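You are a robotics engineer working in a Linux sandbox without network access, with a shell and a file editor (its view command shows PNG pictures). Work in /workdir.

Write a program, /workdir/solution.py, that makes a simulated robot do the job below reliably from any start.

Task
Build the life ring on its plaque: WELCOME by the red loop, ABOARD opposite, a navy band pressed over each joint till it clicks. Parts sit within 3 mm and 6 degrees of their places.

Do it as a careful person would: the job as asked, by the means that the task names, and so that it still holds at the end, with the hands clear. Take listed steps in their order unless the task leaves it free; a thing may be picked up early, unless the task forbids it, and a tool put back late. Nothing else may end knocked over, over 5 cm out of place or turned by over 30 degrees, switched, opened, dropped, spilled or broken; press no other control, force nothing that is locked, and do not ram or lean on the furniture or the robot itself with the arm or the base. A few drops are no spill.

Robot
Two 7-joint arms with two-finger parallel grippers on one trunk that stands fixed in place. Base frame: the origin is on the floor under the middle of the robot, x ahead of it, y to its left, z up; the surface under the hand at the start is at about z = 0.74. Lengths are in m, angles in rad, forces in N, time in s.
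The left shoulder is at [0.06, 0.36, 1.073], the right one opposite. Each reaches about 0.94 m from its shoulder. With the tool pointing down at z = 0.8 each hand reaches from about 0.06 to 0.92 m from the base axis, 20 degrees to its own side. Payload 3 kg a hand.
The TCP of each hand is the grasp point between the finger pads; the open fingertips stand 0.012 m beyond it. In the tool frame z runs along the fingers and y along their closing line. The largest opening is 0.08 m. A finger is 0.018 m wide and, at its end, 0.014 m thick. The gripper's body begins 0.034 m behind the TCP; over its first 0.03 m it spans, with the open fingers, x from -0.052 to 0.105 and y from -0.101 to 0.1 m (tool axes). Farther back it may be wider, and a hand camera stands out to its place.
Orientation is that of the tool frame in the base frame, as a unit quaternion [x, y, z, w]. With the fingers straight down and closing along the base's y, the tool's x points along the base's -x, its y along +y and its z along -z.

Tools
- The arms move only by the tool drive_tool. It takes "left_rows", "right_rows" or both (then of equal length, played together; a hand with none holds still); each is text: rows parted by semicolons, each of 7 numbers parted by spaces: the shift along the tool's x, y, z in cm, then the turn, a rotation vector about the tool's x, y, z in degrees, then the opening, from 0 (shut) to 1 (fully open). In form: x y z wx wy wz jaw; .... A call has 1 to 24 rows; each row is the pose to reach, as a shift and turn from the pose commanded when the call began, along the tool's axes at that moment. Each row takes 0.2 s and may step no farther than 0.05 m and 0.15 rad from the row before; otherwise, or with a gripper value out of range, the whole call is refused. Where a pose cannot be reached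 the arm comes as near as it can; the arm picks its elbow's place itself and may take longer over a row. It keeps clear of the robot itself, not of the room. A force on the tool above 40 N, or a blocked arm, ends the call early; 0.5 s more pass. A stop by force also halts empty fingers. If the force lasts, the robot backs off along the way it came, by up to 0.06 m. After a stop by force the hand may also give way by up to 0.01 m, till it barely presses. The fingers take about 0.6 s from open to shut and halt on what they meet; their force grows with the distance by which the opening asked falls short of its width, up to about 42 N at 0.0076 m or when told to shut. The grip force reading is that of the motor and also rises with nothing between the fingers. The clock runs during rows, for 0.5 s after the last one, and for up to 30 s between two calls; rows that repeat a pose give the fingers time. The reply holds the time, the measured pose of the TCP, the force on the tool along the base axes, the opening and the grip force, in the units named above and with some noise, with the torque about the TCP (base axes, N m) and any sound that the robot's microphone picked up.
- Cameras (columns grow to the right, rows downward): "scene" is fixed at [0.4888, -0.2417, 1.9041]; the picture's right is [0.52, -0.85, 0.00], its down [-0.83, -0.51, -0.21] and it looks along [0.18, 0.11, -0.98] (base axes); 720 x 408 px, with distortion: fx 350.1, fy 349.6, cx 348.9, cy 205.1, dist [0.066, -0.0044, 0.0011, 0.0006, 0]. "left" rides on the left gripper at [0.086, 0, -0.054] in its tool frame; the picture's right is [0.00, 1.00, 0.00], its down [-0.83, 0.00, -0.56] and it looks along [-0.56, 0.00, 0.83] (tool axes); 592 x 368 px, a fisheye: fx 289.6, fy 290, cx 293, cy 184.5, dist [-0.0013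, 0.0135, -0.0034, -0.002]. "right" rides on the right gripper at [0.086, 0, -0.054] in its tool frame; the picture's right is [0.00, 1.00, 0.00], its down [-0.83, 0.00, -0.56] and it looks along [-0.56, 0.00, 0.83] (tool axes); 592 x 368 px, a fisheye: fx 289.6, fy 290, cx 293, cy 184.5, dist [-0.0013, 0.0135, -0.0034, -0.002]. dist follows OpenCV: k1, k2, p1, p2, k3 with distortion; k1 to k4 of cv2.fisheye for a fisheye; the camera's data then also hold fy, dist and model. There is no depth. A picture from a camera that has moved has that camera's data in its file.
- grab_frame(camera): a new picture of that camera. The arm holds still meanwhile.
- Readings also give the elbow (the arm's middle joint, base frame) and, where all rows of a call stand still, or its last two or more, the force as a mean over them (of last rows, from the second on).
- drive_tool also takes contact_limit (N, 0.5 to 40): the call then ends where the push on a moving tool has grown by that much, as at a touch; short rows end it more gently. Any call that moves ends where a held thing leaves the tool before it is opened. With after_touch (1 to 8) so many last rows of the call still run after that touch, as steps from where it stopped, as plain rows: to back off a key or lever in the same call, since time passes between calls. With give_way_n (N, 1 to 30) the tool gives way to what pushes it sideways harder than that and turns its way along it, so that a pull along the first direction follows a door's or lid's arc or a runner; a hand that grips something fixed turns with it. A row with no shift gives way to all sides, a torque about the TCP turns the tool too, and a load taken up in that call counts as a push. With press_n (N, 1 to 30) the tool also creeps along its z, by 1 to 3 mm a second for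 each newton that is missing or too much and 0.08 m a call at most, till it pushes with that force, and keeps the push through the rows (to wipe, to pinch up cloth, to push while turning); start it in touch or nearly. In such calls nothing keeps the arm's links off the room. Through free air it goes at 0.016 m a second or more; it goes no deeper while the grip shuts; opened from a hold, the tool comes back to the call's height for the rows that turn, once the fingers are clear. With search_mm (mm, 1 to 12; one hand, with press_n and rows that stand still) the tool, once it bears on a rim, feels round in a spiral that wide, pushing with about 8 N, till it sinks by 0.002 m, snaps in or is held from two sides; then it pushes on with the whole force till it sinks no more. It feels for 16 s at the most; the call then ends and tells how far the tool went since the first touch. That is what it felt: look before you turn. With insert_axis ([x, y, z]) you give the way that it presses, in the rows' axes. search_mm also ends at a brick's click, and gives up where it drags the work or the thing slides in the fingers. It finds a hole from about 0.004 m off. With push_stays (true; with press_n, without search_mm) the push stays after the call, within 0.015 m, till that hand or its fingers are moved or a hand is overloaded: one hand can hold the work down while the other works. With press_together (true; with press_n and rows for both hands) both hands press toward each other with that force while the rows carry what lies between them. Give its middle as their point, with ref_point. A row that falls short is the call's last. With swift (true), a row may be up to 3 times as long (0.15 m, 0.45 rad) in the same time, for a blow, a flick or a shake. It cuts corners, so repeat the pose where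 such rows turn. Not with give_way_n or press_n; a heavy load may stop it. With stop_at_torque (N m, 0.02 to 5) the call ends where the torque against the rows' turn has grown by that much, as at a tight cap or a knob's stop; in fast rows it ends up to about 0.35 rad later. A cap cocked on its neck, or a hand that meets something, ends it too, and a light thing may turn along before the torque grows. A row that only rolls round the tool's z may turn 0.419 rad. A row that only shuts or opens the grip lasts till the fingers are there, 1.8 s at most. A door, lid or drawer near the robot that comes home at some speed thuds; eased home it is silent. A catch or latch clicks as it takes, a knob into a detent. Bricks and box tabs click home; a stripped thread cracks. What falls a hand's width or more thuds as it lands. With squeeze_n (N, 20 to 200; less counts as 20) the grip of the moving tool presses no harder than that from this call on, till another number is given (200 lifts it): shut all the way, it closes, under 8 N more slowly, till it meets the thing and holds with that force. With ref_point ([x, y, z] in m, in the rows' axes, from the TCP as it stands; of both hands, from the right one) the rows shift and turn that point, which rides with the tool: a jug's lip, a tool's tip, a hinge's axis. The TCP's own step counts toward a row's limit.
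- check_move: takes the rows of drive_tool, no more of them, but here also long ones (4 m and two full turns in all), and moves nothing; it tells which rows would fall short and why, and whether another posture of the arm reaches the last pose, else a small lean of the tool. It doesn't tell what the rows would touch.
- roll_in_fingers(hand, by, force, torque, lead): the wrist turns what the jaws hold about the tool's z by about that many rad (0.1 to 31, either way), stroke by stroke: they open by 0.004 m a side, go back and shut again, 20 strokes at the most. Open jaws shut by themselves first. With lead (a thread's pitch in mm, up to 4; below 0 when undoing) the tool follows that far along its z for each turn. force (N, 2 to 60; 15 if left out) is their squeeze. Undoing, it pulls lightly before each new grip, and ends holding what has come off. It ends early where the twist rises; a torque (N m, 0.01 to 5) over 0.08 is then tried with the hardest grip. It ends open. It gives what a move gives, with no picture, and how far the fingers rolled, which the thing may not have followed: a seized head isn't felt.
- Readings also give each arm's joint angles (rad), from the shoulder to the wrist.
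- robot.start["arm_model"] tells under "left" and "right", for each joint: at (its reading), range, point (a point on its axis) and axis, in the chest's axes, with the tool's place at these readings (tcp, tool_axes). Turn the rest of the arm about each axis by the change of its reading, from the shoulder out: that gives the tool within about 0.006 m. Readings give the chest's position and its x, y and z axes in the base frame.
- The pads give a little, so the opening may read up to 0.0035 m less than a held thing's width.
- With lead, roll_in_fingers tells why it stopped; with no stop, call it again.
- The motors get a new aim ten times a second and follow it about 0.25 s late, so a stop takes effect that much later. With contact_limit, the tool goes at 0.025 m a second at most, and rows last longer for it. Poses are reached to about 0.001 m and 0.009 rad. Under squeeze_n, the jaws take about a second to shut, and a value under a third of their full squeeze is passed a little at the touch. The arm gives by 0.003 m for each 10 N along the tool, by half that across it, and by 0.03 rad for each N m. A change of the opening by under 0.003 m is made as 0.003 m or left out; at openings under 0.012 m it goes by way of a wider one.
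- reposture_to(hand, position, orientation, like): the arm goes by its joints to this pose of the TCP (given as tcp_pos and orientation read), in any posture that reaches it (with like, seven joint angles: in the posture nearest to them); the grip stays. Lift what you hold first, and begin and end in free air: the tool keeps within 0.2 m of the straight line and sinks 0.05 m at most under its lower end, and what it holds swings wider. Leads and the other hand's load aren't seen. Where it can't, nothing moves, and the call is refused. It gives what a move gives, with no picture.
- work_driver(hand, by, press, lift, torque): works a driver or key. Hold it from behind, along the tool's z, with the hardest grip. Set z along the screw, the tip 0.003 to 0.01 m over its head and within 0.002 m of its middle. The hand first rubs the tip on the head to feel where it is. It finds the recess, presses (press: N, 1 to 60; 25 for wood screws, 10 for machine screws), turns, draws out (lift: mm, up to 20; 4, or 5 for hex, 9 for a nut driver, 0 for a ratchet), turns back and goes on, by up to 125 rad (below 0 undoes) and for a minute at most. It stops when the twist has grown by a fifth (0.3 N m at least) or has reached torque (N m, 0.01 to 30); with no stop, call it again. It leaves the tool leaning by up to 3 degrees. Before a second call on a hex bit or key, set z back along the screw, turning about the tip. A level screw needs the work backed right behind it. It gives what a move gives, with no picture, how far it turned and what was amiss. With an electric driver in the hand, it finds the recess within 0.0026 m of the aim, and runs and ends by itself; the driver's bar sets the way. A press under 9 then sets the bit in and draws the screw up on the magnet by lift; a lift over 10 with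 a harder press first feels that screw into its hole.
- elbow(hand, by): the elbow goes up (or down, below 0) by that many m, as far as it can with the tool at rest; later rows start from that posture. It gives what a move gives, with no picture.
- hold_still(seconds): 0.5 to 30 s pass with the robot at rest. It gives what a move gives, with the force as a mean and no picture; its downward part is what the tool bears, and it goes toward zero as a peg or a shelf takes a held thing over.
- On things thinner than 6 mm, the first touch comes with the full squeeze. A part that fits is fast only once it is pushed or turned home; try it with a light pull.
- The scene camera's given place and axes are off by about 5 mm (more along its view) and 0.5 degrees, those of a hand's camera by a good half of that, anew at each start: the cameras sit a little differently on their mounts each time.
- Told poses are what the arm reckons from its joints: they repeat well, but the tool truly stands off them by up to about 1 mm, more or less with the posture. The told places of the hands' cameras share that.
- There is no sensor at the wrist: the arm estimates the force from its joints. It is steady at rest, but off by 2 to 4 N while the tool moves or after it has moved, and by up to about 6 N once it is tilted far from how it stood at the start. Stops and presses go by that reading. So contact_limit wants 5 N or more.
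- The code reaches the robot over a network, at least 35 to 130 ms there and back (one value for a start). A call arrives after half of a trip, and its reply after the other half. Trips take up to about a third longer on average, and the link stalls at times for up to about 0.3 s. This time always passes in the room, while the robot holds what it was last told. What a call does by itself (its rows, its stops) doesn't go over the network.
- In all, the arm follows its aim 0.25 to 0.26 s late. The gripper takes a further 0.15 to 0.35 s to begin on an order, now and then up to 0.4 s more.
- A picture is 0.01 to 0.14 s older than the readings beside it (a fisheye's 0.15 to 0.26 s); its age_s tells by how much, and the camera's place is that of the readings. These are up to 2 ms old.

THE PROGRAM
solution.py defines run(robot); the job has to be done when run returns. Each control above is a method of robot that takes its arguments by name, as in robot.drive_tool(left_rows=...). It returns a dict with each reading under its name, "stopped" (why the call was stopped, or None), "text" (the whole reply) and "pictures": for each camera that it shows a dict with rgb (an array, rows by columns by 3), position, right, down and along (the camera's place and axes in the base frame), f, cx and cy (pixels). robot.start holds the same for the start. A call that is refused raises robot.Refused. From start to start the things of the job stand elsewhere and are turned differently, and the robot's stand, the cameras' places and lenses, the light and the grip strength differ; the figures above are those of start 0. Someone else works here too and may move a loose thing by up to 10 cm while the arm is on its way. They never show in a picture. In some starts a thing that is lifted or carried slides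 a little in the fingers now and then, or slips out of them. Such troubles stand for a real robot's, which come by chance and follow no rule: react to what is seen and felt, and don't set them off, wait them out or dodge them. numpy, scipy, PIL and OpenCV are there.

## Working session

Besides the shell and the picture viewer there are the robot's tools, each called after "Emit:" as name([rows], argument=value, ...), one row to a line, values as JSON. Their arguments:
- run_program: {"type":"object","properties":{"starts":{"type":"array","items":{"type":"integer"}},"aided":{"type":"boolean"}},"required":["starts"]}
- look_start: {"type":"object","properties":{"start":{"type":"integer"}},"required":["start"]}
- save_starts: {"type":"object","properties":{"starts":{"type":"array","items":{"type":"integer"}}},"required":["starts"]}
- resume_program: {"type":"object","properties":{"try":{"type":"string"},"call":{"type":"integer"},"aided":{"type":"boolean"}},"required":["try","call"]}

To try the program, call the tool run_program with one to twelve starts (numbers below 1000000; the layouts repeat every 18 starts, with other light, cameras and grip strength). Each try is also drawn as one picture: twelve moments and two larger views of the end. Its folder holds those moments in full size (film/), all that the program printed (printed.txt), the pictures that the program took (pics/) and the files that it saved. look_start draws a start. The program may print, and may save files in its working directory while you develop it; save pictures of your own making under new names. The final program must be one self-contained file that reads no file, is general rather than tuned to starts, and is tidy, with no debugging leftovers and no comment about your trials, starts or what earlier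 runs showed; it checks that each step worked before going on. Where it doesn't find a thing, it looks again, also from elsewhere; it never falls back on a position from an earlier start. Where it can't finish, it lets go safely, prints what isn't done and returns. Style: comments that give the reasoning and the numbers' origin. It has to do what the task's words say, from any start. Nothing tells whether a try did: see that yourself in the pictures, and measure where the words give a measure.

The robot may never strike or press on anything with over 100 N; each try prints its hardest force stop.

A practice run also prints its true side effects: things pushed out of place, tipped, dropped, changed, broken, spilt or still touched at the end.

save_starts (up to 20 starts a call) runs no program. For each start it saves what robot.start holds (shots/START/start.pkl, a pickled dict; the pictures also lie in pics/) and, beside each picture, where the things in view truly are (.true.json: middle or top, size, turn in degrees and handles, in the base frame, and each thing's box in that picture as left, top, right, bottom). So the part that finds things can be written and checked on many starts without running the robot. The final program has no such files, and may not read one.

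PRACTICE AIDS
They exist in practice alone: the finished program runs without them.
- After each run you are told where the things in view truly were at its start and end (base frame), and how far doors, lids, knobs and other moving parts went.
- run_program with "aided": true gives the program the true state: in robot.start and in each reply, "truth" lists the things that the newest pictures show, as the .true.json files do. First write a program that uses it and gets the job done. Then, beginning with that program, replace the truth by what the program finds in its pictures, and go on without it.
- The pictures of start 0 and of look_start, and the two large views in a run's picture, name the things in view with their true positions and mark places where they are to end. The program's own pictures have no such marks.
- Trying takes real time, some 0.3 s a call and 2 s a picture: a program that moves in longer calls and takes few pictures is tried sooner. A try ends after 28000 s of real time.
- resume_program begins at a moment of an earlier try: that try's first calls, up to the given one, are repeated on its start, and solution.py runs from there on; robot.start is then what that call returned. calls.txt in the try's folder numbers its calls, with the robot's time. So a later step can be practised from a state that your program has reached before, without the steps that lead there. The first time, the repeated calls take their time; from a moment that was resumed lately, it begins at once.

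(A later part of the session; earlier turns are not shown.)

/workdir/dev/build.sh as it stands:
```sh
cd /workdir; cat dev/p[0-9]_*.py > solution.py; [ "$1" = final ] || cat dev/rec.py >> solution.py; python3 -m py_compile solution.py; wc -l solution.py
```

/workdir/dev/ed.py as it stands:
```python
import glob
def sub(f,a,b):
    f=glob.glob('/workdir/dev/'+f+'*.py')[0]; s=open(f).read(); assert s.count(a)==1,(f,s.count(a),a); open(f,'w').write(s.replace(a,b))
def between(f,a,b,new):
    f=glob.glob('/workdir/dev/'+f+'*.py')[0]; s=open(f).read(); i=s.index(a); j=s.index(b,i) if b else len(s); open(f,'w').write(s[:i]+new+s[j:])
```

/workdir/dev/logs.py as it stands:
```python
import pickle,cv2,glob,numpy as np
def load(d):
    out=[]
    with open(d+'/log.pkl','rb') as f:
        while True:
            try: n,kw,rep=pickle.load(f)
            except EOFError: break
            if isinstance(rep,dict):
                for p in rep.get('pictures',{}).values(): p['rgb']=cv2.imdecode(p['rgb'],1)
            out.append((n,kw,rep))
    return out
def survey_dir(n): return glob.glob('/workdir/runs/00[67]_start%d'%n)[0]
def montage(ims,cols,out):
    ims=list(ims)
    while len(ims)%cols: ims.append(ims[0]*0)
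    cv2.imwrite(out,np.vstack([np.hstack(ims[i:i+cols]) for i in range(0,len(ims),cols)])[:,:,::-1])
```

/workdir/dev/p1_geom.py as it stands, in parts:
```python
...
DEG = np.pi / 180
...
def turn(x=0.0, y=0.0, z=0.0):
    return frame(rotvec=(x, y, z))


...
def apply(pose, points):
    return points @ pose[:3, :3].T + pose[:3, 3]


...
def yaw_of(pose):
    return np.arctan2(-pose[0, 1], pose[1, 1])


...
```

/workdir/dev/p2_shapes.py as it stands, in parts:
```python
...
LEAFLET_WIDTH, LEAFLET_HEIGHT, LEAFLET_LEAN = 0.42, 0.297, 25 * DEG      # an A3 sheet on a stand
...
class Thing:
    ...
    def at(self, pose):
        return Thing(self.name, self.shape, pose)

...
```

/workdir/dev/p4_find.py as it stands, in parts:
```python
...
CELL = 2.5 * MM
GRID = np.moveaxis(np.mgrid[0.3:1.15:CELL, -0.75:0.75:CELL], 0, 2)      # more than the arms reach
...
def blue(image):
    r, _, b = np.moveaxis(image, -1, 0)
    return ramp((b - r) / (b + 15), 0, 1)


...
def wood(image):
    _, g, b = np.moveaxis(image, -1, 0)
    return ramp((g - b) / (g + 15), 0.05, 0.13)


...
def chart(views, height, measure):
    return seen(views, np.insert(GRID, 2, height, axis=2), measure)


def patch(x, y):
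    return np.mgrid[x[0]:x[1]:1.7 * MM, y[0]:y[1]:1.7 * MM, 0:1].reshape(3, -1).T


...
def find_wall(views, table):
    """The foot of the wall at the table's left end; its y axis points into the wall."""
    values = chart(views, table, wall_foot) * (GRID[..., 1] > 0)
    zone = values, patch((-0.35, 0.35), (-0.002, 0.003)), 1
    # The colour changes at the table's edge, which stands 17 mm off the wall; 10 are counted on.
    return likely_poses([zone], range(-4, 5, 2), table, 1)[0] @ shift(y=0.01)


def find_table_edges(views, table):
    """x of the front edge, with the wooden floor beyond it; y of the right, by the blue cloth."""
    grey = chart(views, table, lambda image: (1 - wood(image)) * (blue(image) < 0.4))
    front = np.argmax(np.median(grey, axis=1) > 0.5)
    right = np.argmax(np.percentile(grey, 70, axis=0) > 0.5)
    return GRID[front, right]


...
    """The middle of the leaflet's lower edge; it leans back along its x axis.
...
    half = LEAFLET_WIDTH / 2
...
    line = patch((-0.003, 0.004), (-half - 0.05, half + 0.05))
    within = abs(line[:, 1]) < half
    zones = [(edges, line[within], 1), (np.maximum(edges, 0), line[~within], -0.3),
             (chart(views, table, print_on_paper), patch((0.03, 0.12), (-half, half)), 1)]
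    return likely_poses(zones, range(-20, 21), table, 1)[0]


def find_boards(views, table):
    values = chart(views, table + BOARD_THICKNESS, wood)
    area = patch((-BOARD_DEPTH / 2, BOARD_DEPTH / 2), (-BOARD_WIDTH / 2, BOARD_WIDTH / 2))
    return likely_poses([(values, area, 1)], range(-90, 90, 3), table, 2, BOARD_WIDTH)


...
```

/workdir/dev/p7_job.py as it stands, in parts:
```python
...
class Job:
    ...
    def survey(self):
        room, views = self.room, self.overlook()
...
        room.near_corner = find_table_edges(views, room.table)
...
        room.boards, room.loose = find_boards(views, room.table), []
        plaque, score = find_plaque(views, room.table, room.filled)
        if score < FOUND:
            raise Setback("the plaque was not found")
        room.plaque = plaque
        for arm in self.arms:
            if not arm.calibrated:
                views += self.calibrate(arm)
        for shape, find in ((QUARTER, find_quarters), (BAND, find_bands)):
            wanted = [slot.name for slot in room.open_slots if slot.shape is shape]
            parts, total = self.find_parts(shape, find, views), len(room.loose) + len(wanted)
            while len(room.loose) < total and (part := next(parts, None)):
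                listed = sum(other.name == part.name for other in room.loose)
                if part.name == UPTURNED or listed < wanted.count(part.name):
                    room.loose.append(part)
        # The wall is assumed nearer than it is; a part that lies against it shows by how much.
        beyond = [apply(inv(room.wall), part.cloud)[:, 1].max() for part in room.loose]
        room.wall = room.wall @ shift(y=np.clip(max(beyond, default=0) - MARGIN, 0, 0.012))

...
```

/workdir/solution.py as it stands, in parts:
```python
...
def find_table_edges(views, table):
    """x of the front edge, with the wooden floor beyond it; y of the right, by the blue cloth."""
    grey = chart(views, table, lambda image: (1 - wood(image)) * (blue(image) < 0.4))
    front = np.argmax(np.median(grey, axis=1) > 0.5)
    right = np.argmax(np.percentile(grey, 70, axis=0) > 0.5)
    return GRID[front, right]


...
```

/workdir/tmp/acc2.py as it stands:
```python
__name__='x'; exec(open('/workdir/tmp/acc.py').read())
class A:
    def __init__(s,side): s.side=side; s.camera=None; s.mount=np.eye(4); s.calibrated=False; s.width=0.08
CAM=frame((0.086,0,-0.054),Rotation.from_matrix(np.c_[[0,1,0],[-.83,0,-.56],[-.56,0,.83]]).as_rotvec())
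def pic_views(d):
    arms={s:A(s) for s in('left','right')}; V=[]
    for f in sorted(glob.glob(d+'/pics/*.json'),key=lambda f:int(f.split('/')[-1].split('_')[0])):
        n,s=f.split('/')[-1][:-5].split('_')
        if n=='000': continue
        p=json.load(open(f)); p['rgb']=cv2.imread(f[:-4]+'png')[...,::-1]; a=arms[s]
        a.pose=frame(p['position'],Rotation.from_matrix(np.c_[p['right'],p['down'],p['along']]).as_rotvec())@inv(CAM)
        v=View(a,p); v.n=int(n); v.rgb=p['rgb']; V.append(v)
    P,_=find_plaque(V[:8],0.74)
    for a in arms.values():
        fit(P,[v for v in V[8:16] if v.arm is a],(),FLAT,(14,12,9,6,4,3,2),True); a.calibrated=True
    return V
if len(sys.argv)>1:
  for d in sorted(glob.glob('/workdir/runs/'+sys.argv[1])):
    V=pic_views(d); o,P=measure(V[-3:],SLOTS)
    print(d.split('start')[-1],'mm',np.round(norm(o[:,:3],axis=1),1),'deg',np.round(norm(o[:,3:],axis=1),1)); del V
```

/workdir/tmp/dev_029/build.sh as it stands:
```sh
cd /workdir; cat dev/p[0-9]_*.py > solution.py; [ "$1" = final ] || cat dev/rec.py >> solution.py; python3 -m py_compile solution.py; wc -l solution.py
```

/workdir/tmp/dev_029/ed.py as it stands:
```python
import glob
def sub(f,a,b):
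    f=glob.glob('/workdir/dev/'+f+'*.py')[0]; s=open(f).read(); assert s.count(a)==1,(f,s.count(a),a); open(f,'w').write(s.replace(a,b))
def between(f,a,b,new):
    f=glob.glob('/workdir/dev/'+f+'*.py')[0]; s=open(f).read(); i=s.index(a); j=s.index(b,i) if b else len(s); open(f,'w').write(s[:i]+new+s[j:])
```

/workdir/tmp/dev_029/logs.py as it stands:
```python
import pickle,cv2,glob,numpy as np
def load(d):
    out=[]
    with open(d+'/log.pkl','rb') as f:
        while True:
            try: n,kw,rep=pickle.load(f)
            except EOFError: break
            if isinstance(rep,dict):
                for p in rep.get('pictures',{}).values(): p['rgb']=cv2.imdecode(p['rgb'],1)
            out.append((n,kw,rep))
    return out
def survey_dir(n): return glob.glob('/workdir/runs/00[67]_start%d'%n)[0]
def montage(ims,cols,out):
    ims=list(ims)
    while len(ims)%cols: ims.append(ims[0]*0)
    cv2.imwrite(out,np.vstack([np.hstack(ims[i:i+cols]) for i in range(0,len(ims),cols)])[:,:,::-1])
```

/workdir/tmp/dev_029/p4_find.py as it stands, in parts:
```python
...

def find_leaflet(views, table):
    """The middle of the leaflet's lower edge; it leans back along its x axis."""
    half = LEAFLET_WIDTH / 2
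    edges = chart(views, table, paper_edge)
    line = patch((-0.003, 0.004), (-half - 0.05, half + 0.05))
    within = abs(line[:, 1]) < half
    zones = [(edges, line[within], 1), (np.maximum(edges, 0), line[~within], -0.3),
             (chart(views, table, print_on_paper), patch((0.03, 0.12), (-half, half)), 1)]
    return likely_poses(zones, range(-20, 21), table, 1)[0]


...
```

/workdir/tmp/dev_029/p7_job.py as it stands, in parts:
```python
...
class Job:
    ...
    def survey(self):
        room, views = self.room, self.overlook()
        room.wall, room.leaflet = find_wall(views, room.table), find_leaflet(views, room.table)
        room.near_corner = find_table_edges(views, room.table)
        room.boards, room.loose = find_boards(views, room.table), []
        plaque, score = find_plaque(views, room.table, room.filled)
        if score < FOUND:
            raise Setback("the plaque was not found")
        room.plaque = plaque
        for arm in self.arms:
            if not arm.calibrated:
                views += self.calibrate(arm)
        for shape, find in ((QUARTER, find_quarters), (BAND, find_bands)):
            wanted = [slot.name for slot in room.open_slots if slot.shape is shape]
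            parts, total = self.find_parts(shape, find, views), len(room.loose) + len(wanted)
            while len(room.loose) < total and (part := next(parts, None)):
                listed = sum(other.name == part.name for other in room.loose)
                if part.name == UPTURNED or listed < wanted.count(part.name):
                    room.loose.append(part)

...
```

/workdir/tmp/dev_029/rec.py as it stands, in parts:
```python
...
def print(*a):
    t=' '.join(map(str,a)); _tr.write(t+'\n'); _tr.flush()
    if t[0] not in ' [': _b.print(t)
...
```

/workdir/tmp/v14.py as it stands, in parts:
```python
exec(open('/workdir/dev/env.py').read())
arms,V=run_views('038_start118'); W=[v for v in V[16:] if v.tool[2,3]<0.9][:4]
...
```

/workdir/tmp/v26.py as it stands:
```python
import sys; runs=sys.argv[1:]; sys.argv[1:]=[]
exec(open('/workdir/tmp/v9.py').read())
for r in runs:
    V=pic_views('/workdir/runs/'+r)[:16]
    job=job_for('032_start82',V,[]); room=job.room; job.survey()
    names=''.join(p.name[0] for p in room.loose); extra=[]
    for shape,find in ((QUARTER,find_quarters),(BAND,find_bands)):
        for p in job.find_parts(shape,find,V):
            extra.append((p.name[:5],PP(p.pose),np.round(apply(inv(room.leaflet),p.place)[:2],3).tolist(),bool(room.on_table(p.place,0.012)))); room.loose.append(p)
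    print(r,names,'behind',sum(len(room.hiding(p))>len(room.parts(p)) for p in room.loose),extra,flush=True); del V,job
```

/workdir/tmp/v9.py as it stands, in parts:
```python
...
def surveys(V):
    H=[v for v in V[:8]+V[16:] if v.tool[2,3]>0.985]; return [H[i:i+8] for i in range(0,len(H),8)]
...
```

View /workdir/tmp/a.png

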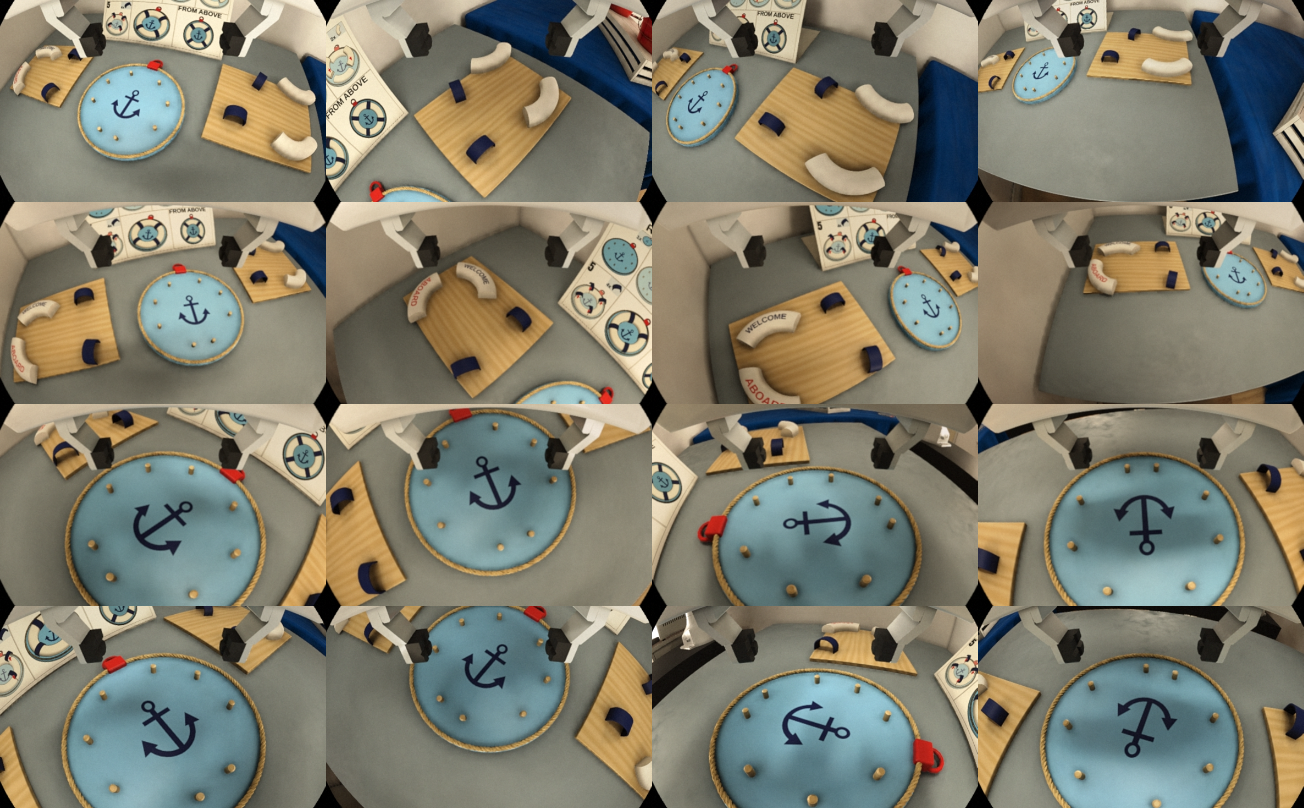

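```bash
cd /workdir; tail -n2 tmp/o1.txt; pkill -f v26.py; cat > tmp/e.py <<'E'
exec(open('/workdir/dev/ed.py').read())
sub('p4','''def find_leaflet(views, table):
    """The middle of the leaflet's lower edge; it leans back along its x axis."""
    half = LEAFLET_WIDTH / 2
    edges = chart(views, table, paper_edge)
''','''def find_leaflet(views, table, front):
    """The middle of the leaflet's lower edge; it leans back along its x axis.
    The table's front edge is a step from dark to light too, and is left out."""
    half = LEAFLET_WIDTH / 2
    edges = chart(views, table, paper_edge) * (GRID[..., 0] > front + 0.1)
''')
sub('p7','''        room.wall, room.leaflet = find_wall(views, room.table), find_leaflet(views, room.table)
        room.near_corner = find_table_edges(views, room.table)
''','''        room.wall = find_wall(views, room.table)
        room.near_corner = find_table_edges(views, room.table)
        room.leaflet = find_leaflet(views, room.table, room.near_corner[0])
''')
E
grep -q "def find_leaflet(views, table, front)" dev/p4_find.py || python3 tmp/e.py
cat > tmp/v28.py <<'E'
import sys; runs=sys.argv[1:]; sys.argv[1:]=[]
exec(open('/workdir/tmp/v9.py').read())
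S=lambda T:'(%d %d %d)'%(T[0,3]*1000,T[1,3]*1000,round(yaw_of(T)/DEG))
for r in runs:
    V=pic_views('/workdir/runs/'+r); out=[]
    for W in [W for W in surveys(V) if len(W)==8][:3]+[V[:16]]:
        f=find_table_edges(W,.74)[0]; a,b=S(find_leaflet(W,.74,f)),S(find_leaflet(W,.74,0))
        out.append('%.2f%s%s'%(f,a,'' if a==b else ' OLD'+b))
    print(r[9:],*out,flush=True); del V
E
export OMP_NUM_THREADS=1 OPENBLAS_NUM_THREADS=1
(timeout 550 python3 tmp/v28.py $(for s in 133 126 127 128 129 130 131 132 134 135 136 137; do echo 041_start$s; done) > tmp/o1.txt 2>&1 &
timeout 550 python3 tmp/v28.py $(for s in 138 139 140 141 142 143 144 145 147 148 149; do echo 042_start$s; done) > tmp/o2.txt 2>&1; wait); cat tmp/o1.txt tmp/o2.txt
```

```text
042_start139 ppAWbbbb behind 0 []
042_start140 WppAbbbb behind 0 [('band', '[317.1, -413.0, 771.8] [6.0, -75.6, -81.2]', [-0.793, -0.734], True)]
133 0.32(915 25 -1) 0.32(915 22 -1) 0.32(915 25 -1) OLD(312 -432 5)
126 0.37(960 -15 0) 0.37(960 -15 0) 0.37(965 -17 0)
127 0.37(967 -74 0) 0.37(967 -77 0)
128 0.31(817 67 -1) 0.30(817 67 -1) 0.30(1050 439 -2)
129 0.37(932 -145 2) 0.37(932 -145 2) 0.37(935 -145 3) 0.37(935 -142 2)
130 0.37(937 2 -1) 0.37(937 2 -1) 0.37(940 2 0)
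131 0.31(867 65 0) 0.30(867 67 0) 0.30(872 62 0)
132 0.32(917 30 -1) 0.32(917 30 -1) 0.32(919 30 -1) 0.32(919 32 -1)
134 0.30(807 132 -2) 0.30(1050 -247 -1) 0.30(807 132 -2) 0.30(1052 -272 -1)
135 0.37(917 -49 -3) 0.37(919 -49 -3) 0.37(919 -49 -3) 0.37(919 -49 -3)
136 0.30(845 5 0) 0.30(845 5 -1) 0.30(845 5 0) 0.30(1085 -542 4)
137 0.32(882 155 -8) 0.32(882 155 -8) 0.32(882 155 -8) 0.32(882 155 -8)
138 0.32(885 145 -2) 0.32(887 150 -2) 0.32(887 147 -2) 0.32(887 147 -2)
139 0.37(965 170 2) 0.37(967 172 2) 0.37(967 170 2) 0.37(967 170 2)
140 0.30(865 -37 -1) 0.30(1097 334 1)
141 0.37(950 160 4) 0.37(950 162 4)
142 0.32(887 -25 -1) 0.32(887 -25 -2) 0.30(892 -22 -1)
143 0.37(957 -84 0) 0.37(957 -84 0) 0.37(957 -87 0) 0.37(960 -77 1)
144 0.37(962 -15 -1) 0.37(965 -12 0)
145 0.37(962 -77 0) 0.37(967 -72 1)
147 0.37(932 -147 2) 0.36(937 -145 3)
148 0.37(935 2 0) 0.37(935 2 0) 0.37(935 2 0) 0.37(937 0 0)
149 0.31(865 65 0) 0.30(870 65 0)
```

```bash
cd /workdir; mkdir -p tmp/lf; cat > tmp/v29.py <<'E'
import sys; runs=sys.argv[1:]; sys.argv[1:]=[]
exec(open('/workdir/tmp/v9.py').read())
for r in runs:
    try: V=pic_views('/workdir/runs/'+r)
    except Exception as e: print(r,e); continue
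    for i,W in enumerate([W for W in surveys(V) if len(W)==8][:5]+[V[:16]]):
        pickle.dump(dict(front=find_table_edges(W,.74)[0],n=len(W),edge=chart(W,.74,paper_edge).astype(np.float16),ink=chart(W,.74,print_on_paper).astype(np.float16)),open('/workdir/tmp/lf/%s_%d.pkl'%(r[9:],i),'wb'))
    del V
E
export OMP_NUM_THREADS=1 OPENBLAS_NUM_THREADS=1
(timeout 560 python3 tmp/v29.py $(ls runs | grep '^041\|^040') > tmp/o1.txt 2>&1 &
timeout 560 python3 tmp/v29.py $(ls runs | grep '^042\|^035') > tmp/o2.txt 2>&1; wait); cat tmp/o1.txt tmp/o2.txt; ls tmp/lf | wc -l; df -h /workdir | tail -1
```

```text
151
/dev/vda        252G   12G   70G  14% /
```

```bash
cd /workdir; cat > tmp/v30.py <<'E'
import sys; part=int(sys.argv[1]); sys.argv[1:]=[]
exec(open('/workdir/dev/env.py').read())
import pickle
half=LEAFLET_WIDTH/2
line=patch((-0.003,0.004),(-half-0.05,half+0.05)); within=abs(line[:,1])<half; area=patch((0.03,0.12),(-half,half))
def kern(points,angle,h=112):
    k=np.zeros((2*h+1,)*2,np.float32); c=np.round(apply(turn(z=angle*DEG),points)[:,:2]/CELL).astype(int)+h; np.add.at(k,tuple(c.T),1/len(points)); return k
A=list(range(-12,13)); K=[[kern(p,a) for p in (line[within],line[~within],area)] for a in A]
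for f in sorted(glob.glob('/workdir/tmp/lf/*.pkl'))[part::2]:
    d=pickle.load(open(f,'rb')); e=np.float32(d['edge'])*np.float32(GRID[...,0]>d['front']+.1); ink=np.float32(d['ink'])
    Z=np.array([[cv2.filter2D(v,-1,k,borderType=cv2.BORDER_CONSTANT) for v,k in zip((e,np.maximum(e,0),ink),ks)] for ks in K])
    out=[]
    for w in (1,2,3,5):
        s=Z[:,0]-.3*Z[:,1]+w*Z[:,2]; a,r,c=np.unravel_index(s.argmax(),s.shape); top=s.max()
        s[:,abs(GRID[...,0]-GRID[r,c,0])<0.02]=-9; a2,r2,c2=np.unravel_index(s.argmax(),s.shape)
        out.append([*GRID[r,c]*1000,A[a],top-s.max(),*Z[a,:,r,c],*GRID[r2,c2]*1000,*Z[a2,:,r2,c2]])
    print(json.dumps([f.split('/')[-1][:-4],d['n'],np.round(np.array(out,float),3).tolist()]),flush=True)
E
export OMP_NUM_THREADS=1 OPENBLAS_NUM_THREADS=1
(python3 tmp/v30.py 0 > tmp/o1.txt 2>&1 & python3 tmp/v30.py 1 > tmp/o2.txt 2>&1; wait); python3 - <<'E'
import json,numpy as np
R=sorted(json.loads(l) for f in ('o1','o2') for l in open('/workdir/tmp/%s.txt'%f))
X=np.array([r[2] for r in R]); n=np.array([r[1] for r in R]); np.set_printoptions(suppress=True,linewidth=170)
print((n==8).sum(),'real surveys')
for k,w in enumerate((1,2,3,5)):
    d=abs(X[:,k,:2]-X[:,2,:2]).max(axis=1)
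    print('w',w,'margin pct real',np.percentile(X[n==8,k,3],[0,2,10,50]).round(2),'differs >2cm from w3:',[(R[i][0],int(n[i])) for i in np.flatnonzero(d>20)],'else max diff',d[d<=20].max(),'mean',d[d<=20].mean().round(2))
print('true zones',np.percentile(X[:,2,4:7],[0,50,100],axis=0)); print('false zones w1',np.percentile(X[:,0,9:12],[0,50,90],axis=0))
for i in np.argsort(X[:,2,3])[:4]: print(R[i][:2],X[i,2])
E
```

```text
107 real surveys
w 1 margin pct real [0.01 0.09 0.16 0.41] differs >2cm from w3: [('110_2', 16), ('113_2', 8), ('116_1', 16), ('122_2', 16), ('128_2', 16), ('134_1', 8), ('134_5', 16), ('136_3', 16), ('140_1', 16)] else max diff 12.5 mean 1.88
w 2 margin pct real [0.16 0.27 0.37 0.48] differs >2cm from w3: [] else max diff 12.5 mean 0.94
w 3 margin pct real [0.24 0.29 0.39 0.52] differs >2cm from w3: [] else max diff 0.0 mean 0.0
w 5 margin pct real [0.24 0.31 0.39 0.54] differs >2cm from w3: [] else max diff 20.0 mean 1.99
true zones [[0.26  0.001 0.192]
 [0.741 0.028 0.234]
 [0.977 0.158 0.263]]
false zones w1 [[0.15  0.    0.   ]
 [0.423 0.051 0.164]
 [0.803 0.209 0.239]]
['133_2', 16] [915.     30.     -1.      0.121   0.26    0.039   0.232 935.     45.      0.109   0.034   0.241]
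['143_3', 16] [960.    -77.5     1.      0.124   0.316   0.033   0.217 980.    -82.5     0.164   0.004   0.223]
['114_1', 16] [920.     35.     -1.      0.133   0.287   0.01    0.233 940.     47.5     0.129   0.017   0.243]
['148_4', 16] [937.5     2.5     0.      0.149   0.343   0.036   0.256 962.5     0.      0.141   0.044   0.275]
```

```bash
cd /workdir; python3 - <<'E'
import json,glob,numpy as np
T={}
for f in glob.glob('/workdir/shots/*/pics/*.true.json'):
    d=json.load(open(f)); d=d if isinstance(d,list) else d.get('things',d)
    for t in d:
        if t['name']=='leaflet':
            a=np.radians(t['yaw']+90); T[int(f.split('/')[3])%18]=np.r_[1000*(np.array(t['centre'][:2])-0.0965*np.array([np.cos(a),np.sin(a)])),t['yaw']+90]
R=[r for r in sorted(json.loads(l) for f in ('o1','o2') for l in open('/workdir/tmp/%s.txt'%f)) if r[1]==8 and int(r[0].split('_')[0])%18 in T]
E=np.array([np.array(r[2])[:,:3]-T[int(r[0].split('_')[0])%18] for r in R]); print(len(T),len(R))
for k,w in enumerate((1,2,3,5)): print(w,'mean',E[:,k].mean(0).round(1),'sd',E[:,k].std(0).round(1),'min',E[:,k].min(0).round(1),'max',E[:,k].max(0).round(1))
E
```

```text
3 18
1 mean [30.   1.2 -0.1] sd [ 74.2 125.1   0.5] min [   1.5 -377.9   -2. ] max [245.4 372.5   1. ]
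2 mean [3.7 2.2 0.1] sd [1.  2.3 0.2] min [ 1.5 -2.5  0. ] max [5.1 4.6 1. ]
3 mean [3.6 2.2 0.1] sd [1.  3.5 0.3] min [ 1.5 -6.9  0. ] max [5.1 7.1 1. ]
5 mean [3.9 5.3 0.1] sd [1.3 4.5 0.3] min [ 1.5 -2.5  0. ] max [ 7.6 13.1  1. ]
```

```bash
cd /workdir; cat > tmp/e.py <<'E'
exec(open('/workdir/dev/ed.py').read())
sub('p4','''    The table's front edge is a step from dark to light too, and is left out."""
''','''    The table's front edge and the back wall's foot are steps from dark to light too: the one
    is left out, the other has no print behind it. Print is sparse, and is weighted up."""
''')
sub('p4','''patch((0.03, 0.12), (-half, half)), 1)]''','''patch((0.03, 0.12), (-half, half)), 2.5)]''')
E
python3 tmp/e.py; cat > tmp/v31.py <<'E'
import sys; runs=sys.argv[1:]; sys.argv[1:]=[]
exec(open('/workdir/tmp/v9.py').read())
for r in runs:
    V=pic_views('/workdir/runs/'+r)
    for i,W in enumerate([W for W in surveys(V) if len(W)==8][:5]):
        w=find_wall(W,.74); B=sorted(find_boards(W,.74),key=lambda b:b[1,3])
        print(json.dumps([int(r[9:]),i,[w[1,3]*1000,yaw_of(w)/DEG,*find_table_edges(W,.74)*1000,*B[0][:2,3]*1000,*B[1][:2,3]*1000]]),flush=True)
    del V
E
export OMP_NUM_THREADS=1 OPENBLAS_NUM_THREADS=1
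(timeout 570 python3 tmp/v31.py $(ls runs | grep '^041\|^040') > tmp/o1.txt 2>&1 &
timeout 570 python3 tmp/v31.py $(ls runs | grep '^042\|^035') > tmp/o2.txt 2>&1; wait); python3 - <<'E'
import json,numpy as np
R=sorted(json.loads(l) for f in ('o1','o2') for l in open('/workdir/tmp/%s.txt'%f) if l[0]=='['); print(len(R)); np.set_printoptions(suppress=True,linewidth=170)
for L in range(18):
    Q=[r for r in R if r[0]%18==L]
    if not Q: continue
    X=np.array([r[2] for r in Q]); m=np.median(X,0); print(L,len(Q),m.round(),'dev',abs(X-m).max(0).round())
E
```

```text
114
0 5 [ 538.    0.  368. -600.  758. -382.  790.  322.] dev [0. 0. 0. 0. 0. 0. 2. 2.]
1 4 [ 540.    0.  368. -599.  778. -379.  730.  299.] dev [2. 0. 0. 1. 2. 1. 0. 1.]
2 9 [ 638.    0.  300. -502.  645. -302.  640.  400.] dev [ 3.  0. 12.  8.  2.  0.  0.  3.]
3 11 [ 538.    0.  368. -600.  740. -408.  775.  290.] dev [ 0.  0. 68.  0.  2.  0.  3.  2.]
4 7 [ 540.    0.  368. -600.  800. -400.  755.  350.] dev [0. 0. 0. 0. 2. 2. 2. 2.]
5 6 [ 638.    0.  304. -504.  698. -275.  702.  418.] dev [ 0.  0.  9. 11.  2.  2.  0.  0.]
6 5 [ 588.    0.  320. -550.  698. -328.  730.  367.] dev [2. 0. 0. 0. 2. 2. 2. 3.]
7 8 [ 588.    0.  318. -552.  750. -330.  728.  353.] dev [0. 0. 0. 2. 2. 2. 0. 2.]
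8 6 [ 639.    0.  300. -514.  612. -281.  607.  423.] dev [ 1.  0.  8. 11.  0.  1.  2.  3.]
9 5 [ 588.    0.  368. -552.  728. -315.  768.  367.] dev [2. 0. 2. 2. 0. 2. 3. 2.]
10 12 [ 538.    0.  300. -600.  690. -359.  665.  325.] dev [ 2.  0. 10.  2.  2.  1.  2.  0.]
11 6 [ 638.    0.  319. -502.  748. -285.  694.  385.] dev [3. 0. 1. 0. 0. 2. 1. 0.]
12 9 [ 635.    0.  320. -502.  712. -275.  700.  413.] dev [5. 0. 5. 2. 0. 2. 2. 5.]
13 4 [ 638.    0.  368. -502.  782. -292.  782.  415.] dev [3. 0. 0. 3. 2. 2. 2. 0.]
14 3 [ 538.    0.  305. -602.  680. -385.  672.  308.] dev [0. 0. 5. 2. 2. 2. 3. 2.]
15 6 [ 638.    0.  368. -500.  801. -268.  725.  410.] dev [3. 0. 0. 0. 1. 0. 0. 2.]
16 4 [ 538.    0.  318. -601.  725. -361.  716.  335.] dev [0. 0. 2. 1. 0. 1. 1. 3.]
17 4 [ 538.    0.  368. -601.  792. -372.  752.  325.] dev [0. 0. 0. 1. 2. 2. 0. 0.]
```

```bash
cd /workdir; python3 - <<'E'
import json
print([(r[0],r[1],round(r[2][2])) for r in sorted(json.loads(l) for f in ('o1','o2') for l in open('/workdir/tmp/%s.txt'%f) if l[0]=='[') if r[0]%18==3])
E
cat > tmp/v32.py <<'E'
import sys; runs=sys.argv[1:]; sys.argv[1:]=[]
exec(open('/workdir/tmp/v9.py').read())
np.set_printoptions(linewidth=200)
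for r in runs:
    V=pic_views('/workdir/runs/'+r)
    for i,W in enumerate([W for W in surveys(V) if len(W)==8][:5]):
        grey = chart(W, .74, lambda image: (1 - wood(image)) * (blue(image) < 0.4))
        print(r,i,(np.median(grey,axis=1)[:66:2]*10).round().astype(int))
E
python3 tmp/v32.py 040_start111 041_start129 042_start147 041_start128
```

```text
[(111, 0, 370), (111, 1, 370), (111, 2, 370), (111, 3, 370), (111, 4, 370), (129, 0, 368), (129, 1, 368), (129, 2, 368), (129, 3, 300), (129, 4, 368), (147, 0, 368)]
040_start111 0 [ 0  0  0  0  0  0  0  0  0  0  0  0  0  0 10 10 10 10 10 10 10 10 10 10 10 10 10 10 10 10 10 10 10]
040_start111 1 [ 0  0  0  0  0  0  0  0  0  0  1  1  1  2 10 10 10 10 10 10 10 10 10 10 10 10 10 10 10 10 10 10 10]
040_start111 2 [ 1  1  1  1  1  1  1  1  1  1  1  1  1  1  8 10 10 10 10 10 10 10 10 10 10 10 10 10 10 10 10 10 10]
040_start111 3 [ 0  0  0  0  1  1  1  1  1  1  1  1  2  2 10 10 10 10 10 10 10 10 10 10 10 10 10 10 10 10 10 10 10]
040_start111 4 [ 0  0  0  0  0  0  0  0  0  1  1  1  1  2 10 10 10 10 10 10 10 10 10 10 10 10 10 10 10 10 10 10 10]
041_start129 0 [ 0  0  0  0  0  0  0  0  0  0  0  0  0  3 10 10 10 10 10 10 10 10 10 10 10 10 10 10 10 10 10 10 10]
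041_start129 1 [ 2  2  2  2  2  1  1  0  0  1  1  1  2  4 10 10 10 10 10 10 10 10 10 10 10 10 10 10 10 10 10 10 10]
041_start129 2 [ 3  2  2  2  2  2  2  2  2  2  2  2  2  3 10 10 10 10 10 10 10 10 10 10 10 10 10 10 10 10 10 10 10]
041_start129 3 [ 6  6  6  4  3  3  3  3  3  3  3  2  2  4 10 10 10 10 10 10 10 10 10 10 10 10 10 10 10 10 10 10 10]
041_start129 4 [ 0  0  0  0  0  0  0  0  2  2  2  2  3  4 10 10 10 10 10 10 10 10 10 10 10 10 10 10 10 10 10 10 10]
042_start147 0 [ 0  0  0  0  0  0  0  0  0  0  0  0  2  3 10 10 10 10 10 10 10 10 10 10 10 10 10 10 10 10 10 10 10]
041_start128 0 [ 0  0 10 10 10 10 10 10 10 10 10 10 10 10 10 10 10 10 10 10 10 10 10 10 10 10 10 10 10 10 10 10 10]
041_start128 1 [10 10 10 10 10 10 10 10 10 10 10 10 10 10 10 10 10 10 10 10 10 10 10 10 10 10 10 10 10 10 10 10 10]
```

```bash
cd /workdir; cat > tmp/e.py <<'E'
exec(open('/workdir/dev/ed.py').read())
sub('p4','''    front = np.argmax(np.median(grey, axis=1) > 0.5)
''','''    front = np.argmax(np.median(grey, axis=1) > 0.8)      # shaded floor is half grey itself
''')
E
python3 tmp/e.py; rm -rf tmp/lf; sh dev/build.sh final; awk 'length>100{print FILENAME": "FNR}' solution.py; python3 -m pyflakes solution.py 2>&1 | head; python3 -c "import solution"; cp solution.py tmp/solution_045.py; diff tmp/solution_042.py solution.py
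```

```text
1992 solution.py
python3.13: No module named pyflakes
242a243,253
> @functools.cache
> def sheet_shape(margin):
>     """The leaflet, made that much wider and nearer; in tiles, as the fisheye bends long edges."""
>     half = LEAFLET_WIDTH / 2 + margin
>     points = np.moveaxis(np.mgrid[0:1, -half:half:56j, 0:LEAFLET_HEIGHT:41j][:, 0], 0, 2)
>     points = apply(shift(-margin) @ turn(y=LEAFLET_LEAN), points)
>     tiles = [points[i:i + 6:5, j:j + 6:5].reshape(-1, 3)
>              for i in range(0, 55, 5) for j in range(0, 40, 5)]
>     return Shape(None, tiles, points.reshape(-1, 3))
> 
> 
638c649
<     front = np.argmax(np.median(grey, axis=1) > 0.5)
---
>     front = np.argmax(np.median(grey, axis=1) > 0.8)      # shaded floor is half grey itself
643,644c654,657
< def find_leaflet(views, table):
<     """The middle of the leaflet's lower edge; it leans back along its x axis."""
---
> def find_leaflet(views, table, front):
>     """The middle of the leaflet's lower edge; it leans back along its x axis.
>     The table's front edge and the back wall's foot are steps from dark to light too: the one
>     is left out, the other has no print behind it. Print is sparse, and is weighted up."""
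646c659
<     edges = chart(views, table, paper_edge)
---
>     edges = chart(views, table, paper_edge) * (GRID[..., 0] > front + 0.1)
650c663
<              (chart(views, table, print_on_paper), patch((0.03, 0.12), (-half, half)), 1)]
---
>              (chart(views, table, print_on_paper), patch((0.03, 0.12), (-half, half)), 2.5)]
1006,1008c1019,1025
<     side, since it may have tipped over."""
<     for higher, aside, pitch, roll in itertools.product(
<             (0, 1.5, 4), (0, -5, 5, -9, 9), range(-170, 181, 10), (0, -9, 9)):
---
>     side, since it may have tipped over. Twisted jaws hold it by two corners only: they
>     are a last resort for a band that stands close against something."""
>     leans = [(pitch, 0) for pitch in range(-170, 181, 10)]
>     leans += itertools.product(range(-50, 51, 10), (-14, 14, -25, 25))
>     for higher, aside, (pitch, twist), roll in itertools.product(
>             (0, 1.5, 4), (0, -5, 5, -9, 9), leans, (0, -9, 9)):
>         cost = 0.3 * higher + abs(aside) / 4 + abs(twist) / 3
1010c1027
<             yield make_grasp(base, BAND.width, 0.3 * higher + abs(aside) / 4, pitch, roll)
---
>             yield make_grasp(base, BAND.width, cost, pitch, roll, twist)
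1087a1105
>         self.dead_ends = 0      # how often no way to a part was found since then
1096a1115,1120
>     @property
>     def sheet(self):
>         """The leaflet is found to 0.01 m at worst, and is made that much larger. Where that bars
>         the way to a part the margin is given up: a brush shifts it by those millimetres only."""
>         return Thing("leaflet", sheet_shape(max(10 - 4 * self.dead_ends, 0) * MM), self.leaflet)
> 
1117a1142,1146
>     def hiding(self, thing):
>         """What may hide some of a thing's outline."""
>         behind_sheet = apply(inv(self.leaflet), thing.place)[0] > 0
>         return self.parts(but=thing) + ([self.sheet] if behind_sheet else [])
> 
1124c1153
<                 & ((back < -0.012) | (abs(aside) > LEAFLET_WIDTH / 2 + 0.012)))
---
>                 & ((back < -margin) | (abs(aside) > LEAFLET_WIDTH / 2 + margin)))
1134,1137c1163,1164
<         """Points on all that stands on the table. The leaflet and the boards are found
<         to about 0.01 m only, and are made that much larger."""
<         half = LEAFLET_WIDTH / 2 + 0.01
<         sheet = np.mgrid[0:1, -half:half:56j, 0:LEAFLET_HEIGHT:38j].reshape(3, -1).T
---
>         """Points on all that stands on the table. The boards are found to about 5 mm only,
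>         and are made that much larger."""
1140c1167
<         things = [part for part in self.loose if part is not but]
---
>         things = [self.sheet, *(part for part in self.loose if part is not but)]
1143,1144c1170
<         return np.concatenate([apply(self.leaflet @ shift(-0.01) @ turn(y=LEAFLET_LEAN), sheet),
<                                *(apply(pose, board) for pose in self.boards),
---
>         return np.concatenate([*(apply(pose, board) for pose in self.boards),
1512c1538
<         room.wall, room.leaflet = find_wall(views, room.table), find_leaflet(views, room.table)
---
>         room.wall = find_wall(views, room.table)
1513a1540
>         room.leaflet = find_leaflet(views, room.table, room.near_corner[0])
1551c1578,1579
<             return room.on_table(part.place, 0) and not any(map(part.overlaps, room.parts()))
---
>             on_table = room.on_table(part.place, -0.01)      # the edges are known no better
>             return on_table and not any(map(part.overlaps, room.parts()))
1569c1597
<             part, score = refit(guesses, close, room.parts(), [LOOSE])
---
>             part, score = refit(guesses, close, room.hiding(part), [LOOSE])
1573c1601
<     def sight(self, thing, views, hiding=()):
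---
>     def sight(self, thing, views, held=()):
1577c1605
<         others = [*self.room.parts(but=thing), *hiding]
---
>         others = [*self.room.hiding(thing), *held]
1803c1831
<         self.room.tried = []
---
>         self.room.tried, self.room.dead_ends = [], 0
1845a1874
>             room.dead_ends += 1
```

```bash
cd /workdir; cmp solution.py tmp/solution_045.py && echo same; cat > tmp/v33.py <<'E'
import sys; runs=sys.argv[1:]; sys.argv[1:]=[]
exec(open('/workdir/tmp/v9.py').read())
find_plaque=lambda *a:(None,0); fit=lambda *a:None
for r in runs:
    try: V=pic_views('/workdir/runs/'+r)
    except Exception as e: continue
    for i,W in enumerate([W for W in surveys(V) if len(W)==8][:5]):
        g=np.median(chart(W,.74,lambda image:(1-wood(image))*(blue(image)<0.4)),axis=1); a,b=np.argmax(g>.5),np.argmax(g>.8)
        print(json.dumps([int(r[9:]),i,int(a),int(b),round(float(g[32:60].min()),2)]),flush=True)
    del V
E
export OMP_NUM_THREADS=1 OPENBLAS_NUM_THREADS=1
(timeout 560 python3 tmp/v33.py $(ls runs | grep '^041\|^040\|^033\|^034') > tmp/o1.txt 2>&1 &
timeout 560 python3 tmp/v33.py $(ls runs | grep '^042\|^035\|^032') > tmp/o2.txt 2>&1; wait); python3 - <<'E'
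import json,numpy as np
R=sorted(json.loads(l) for f in ('o1','o2') for l in open('/workdir/tmp/%s.txt'%f) if l[0]=='['); print(len(R),len({r[0] for r in R}))
print('differ',[r for r in R if r[3]-r[2]>2]); print('lowest table greyness',sorted(R,key=lambda r:r[4])[:6])
E
```

```text
same
172 72
differ [[88, 0, 6, 9, 1.0], [129, 3, 0, 27, 1.0], [142, 0, 6, 9, 1.0], [149, 0, 3, 6, 1.0]]
lowest table greyness [[78, 0, 8, 8, 1.0], [78, 1, 7, 8, 1.0], [79, 0, 7, 8, 1.0], [79, 1, 6, 7, 1.0], [80, 0, 3, 3, 1.0], [80, 1, 0, 0, 1.0]]
```

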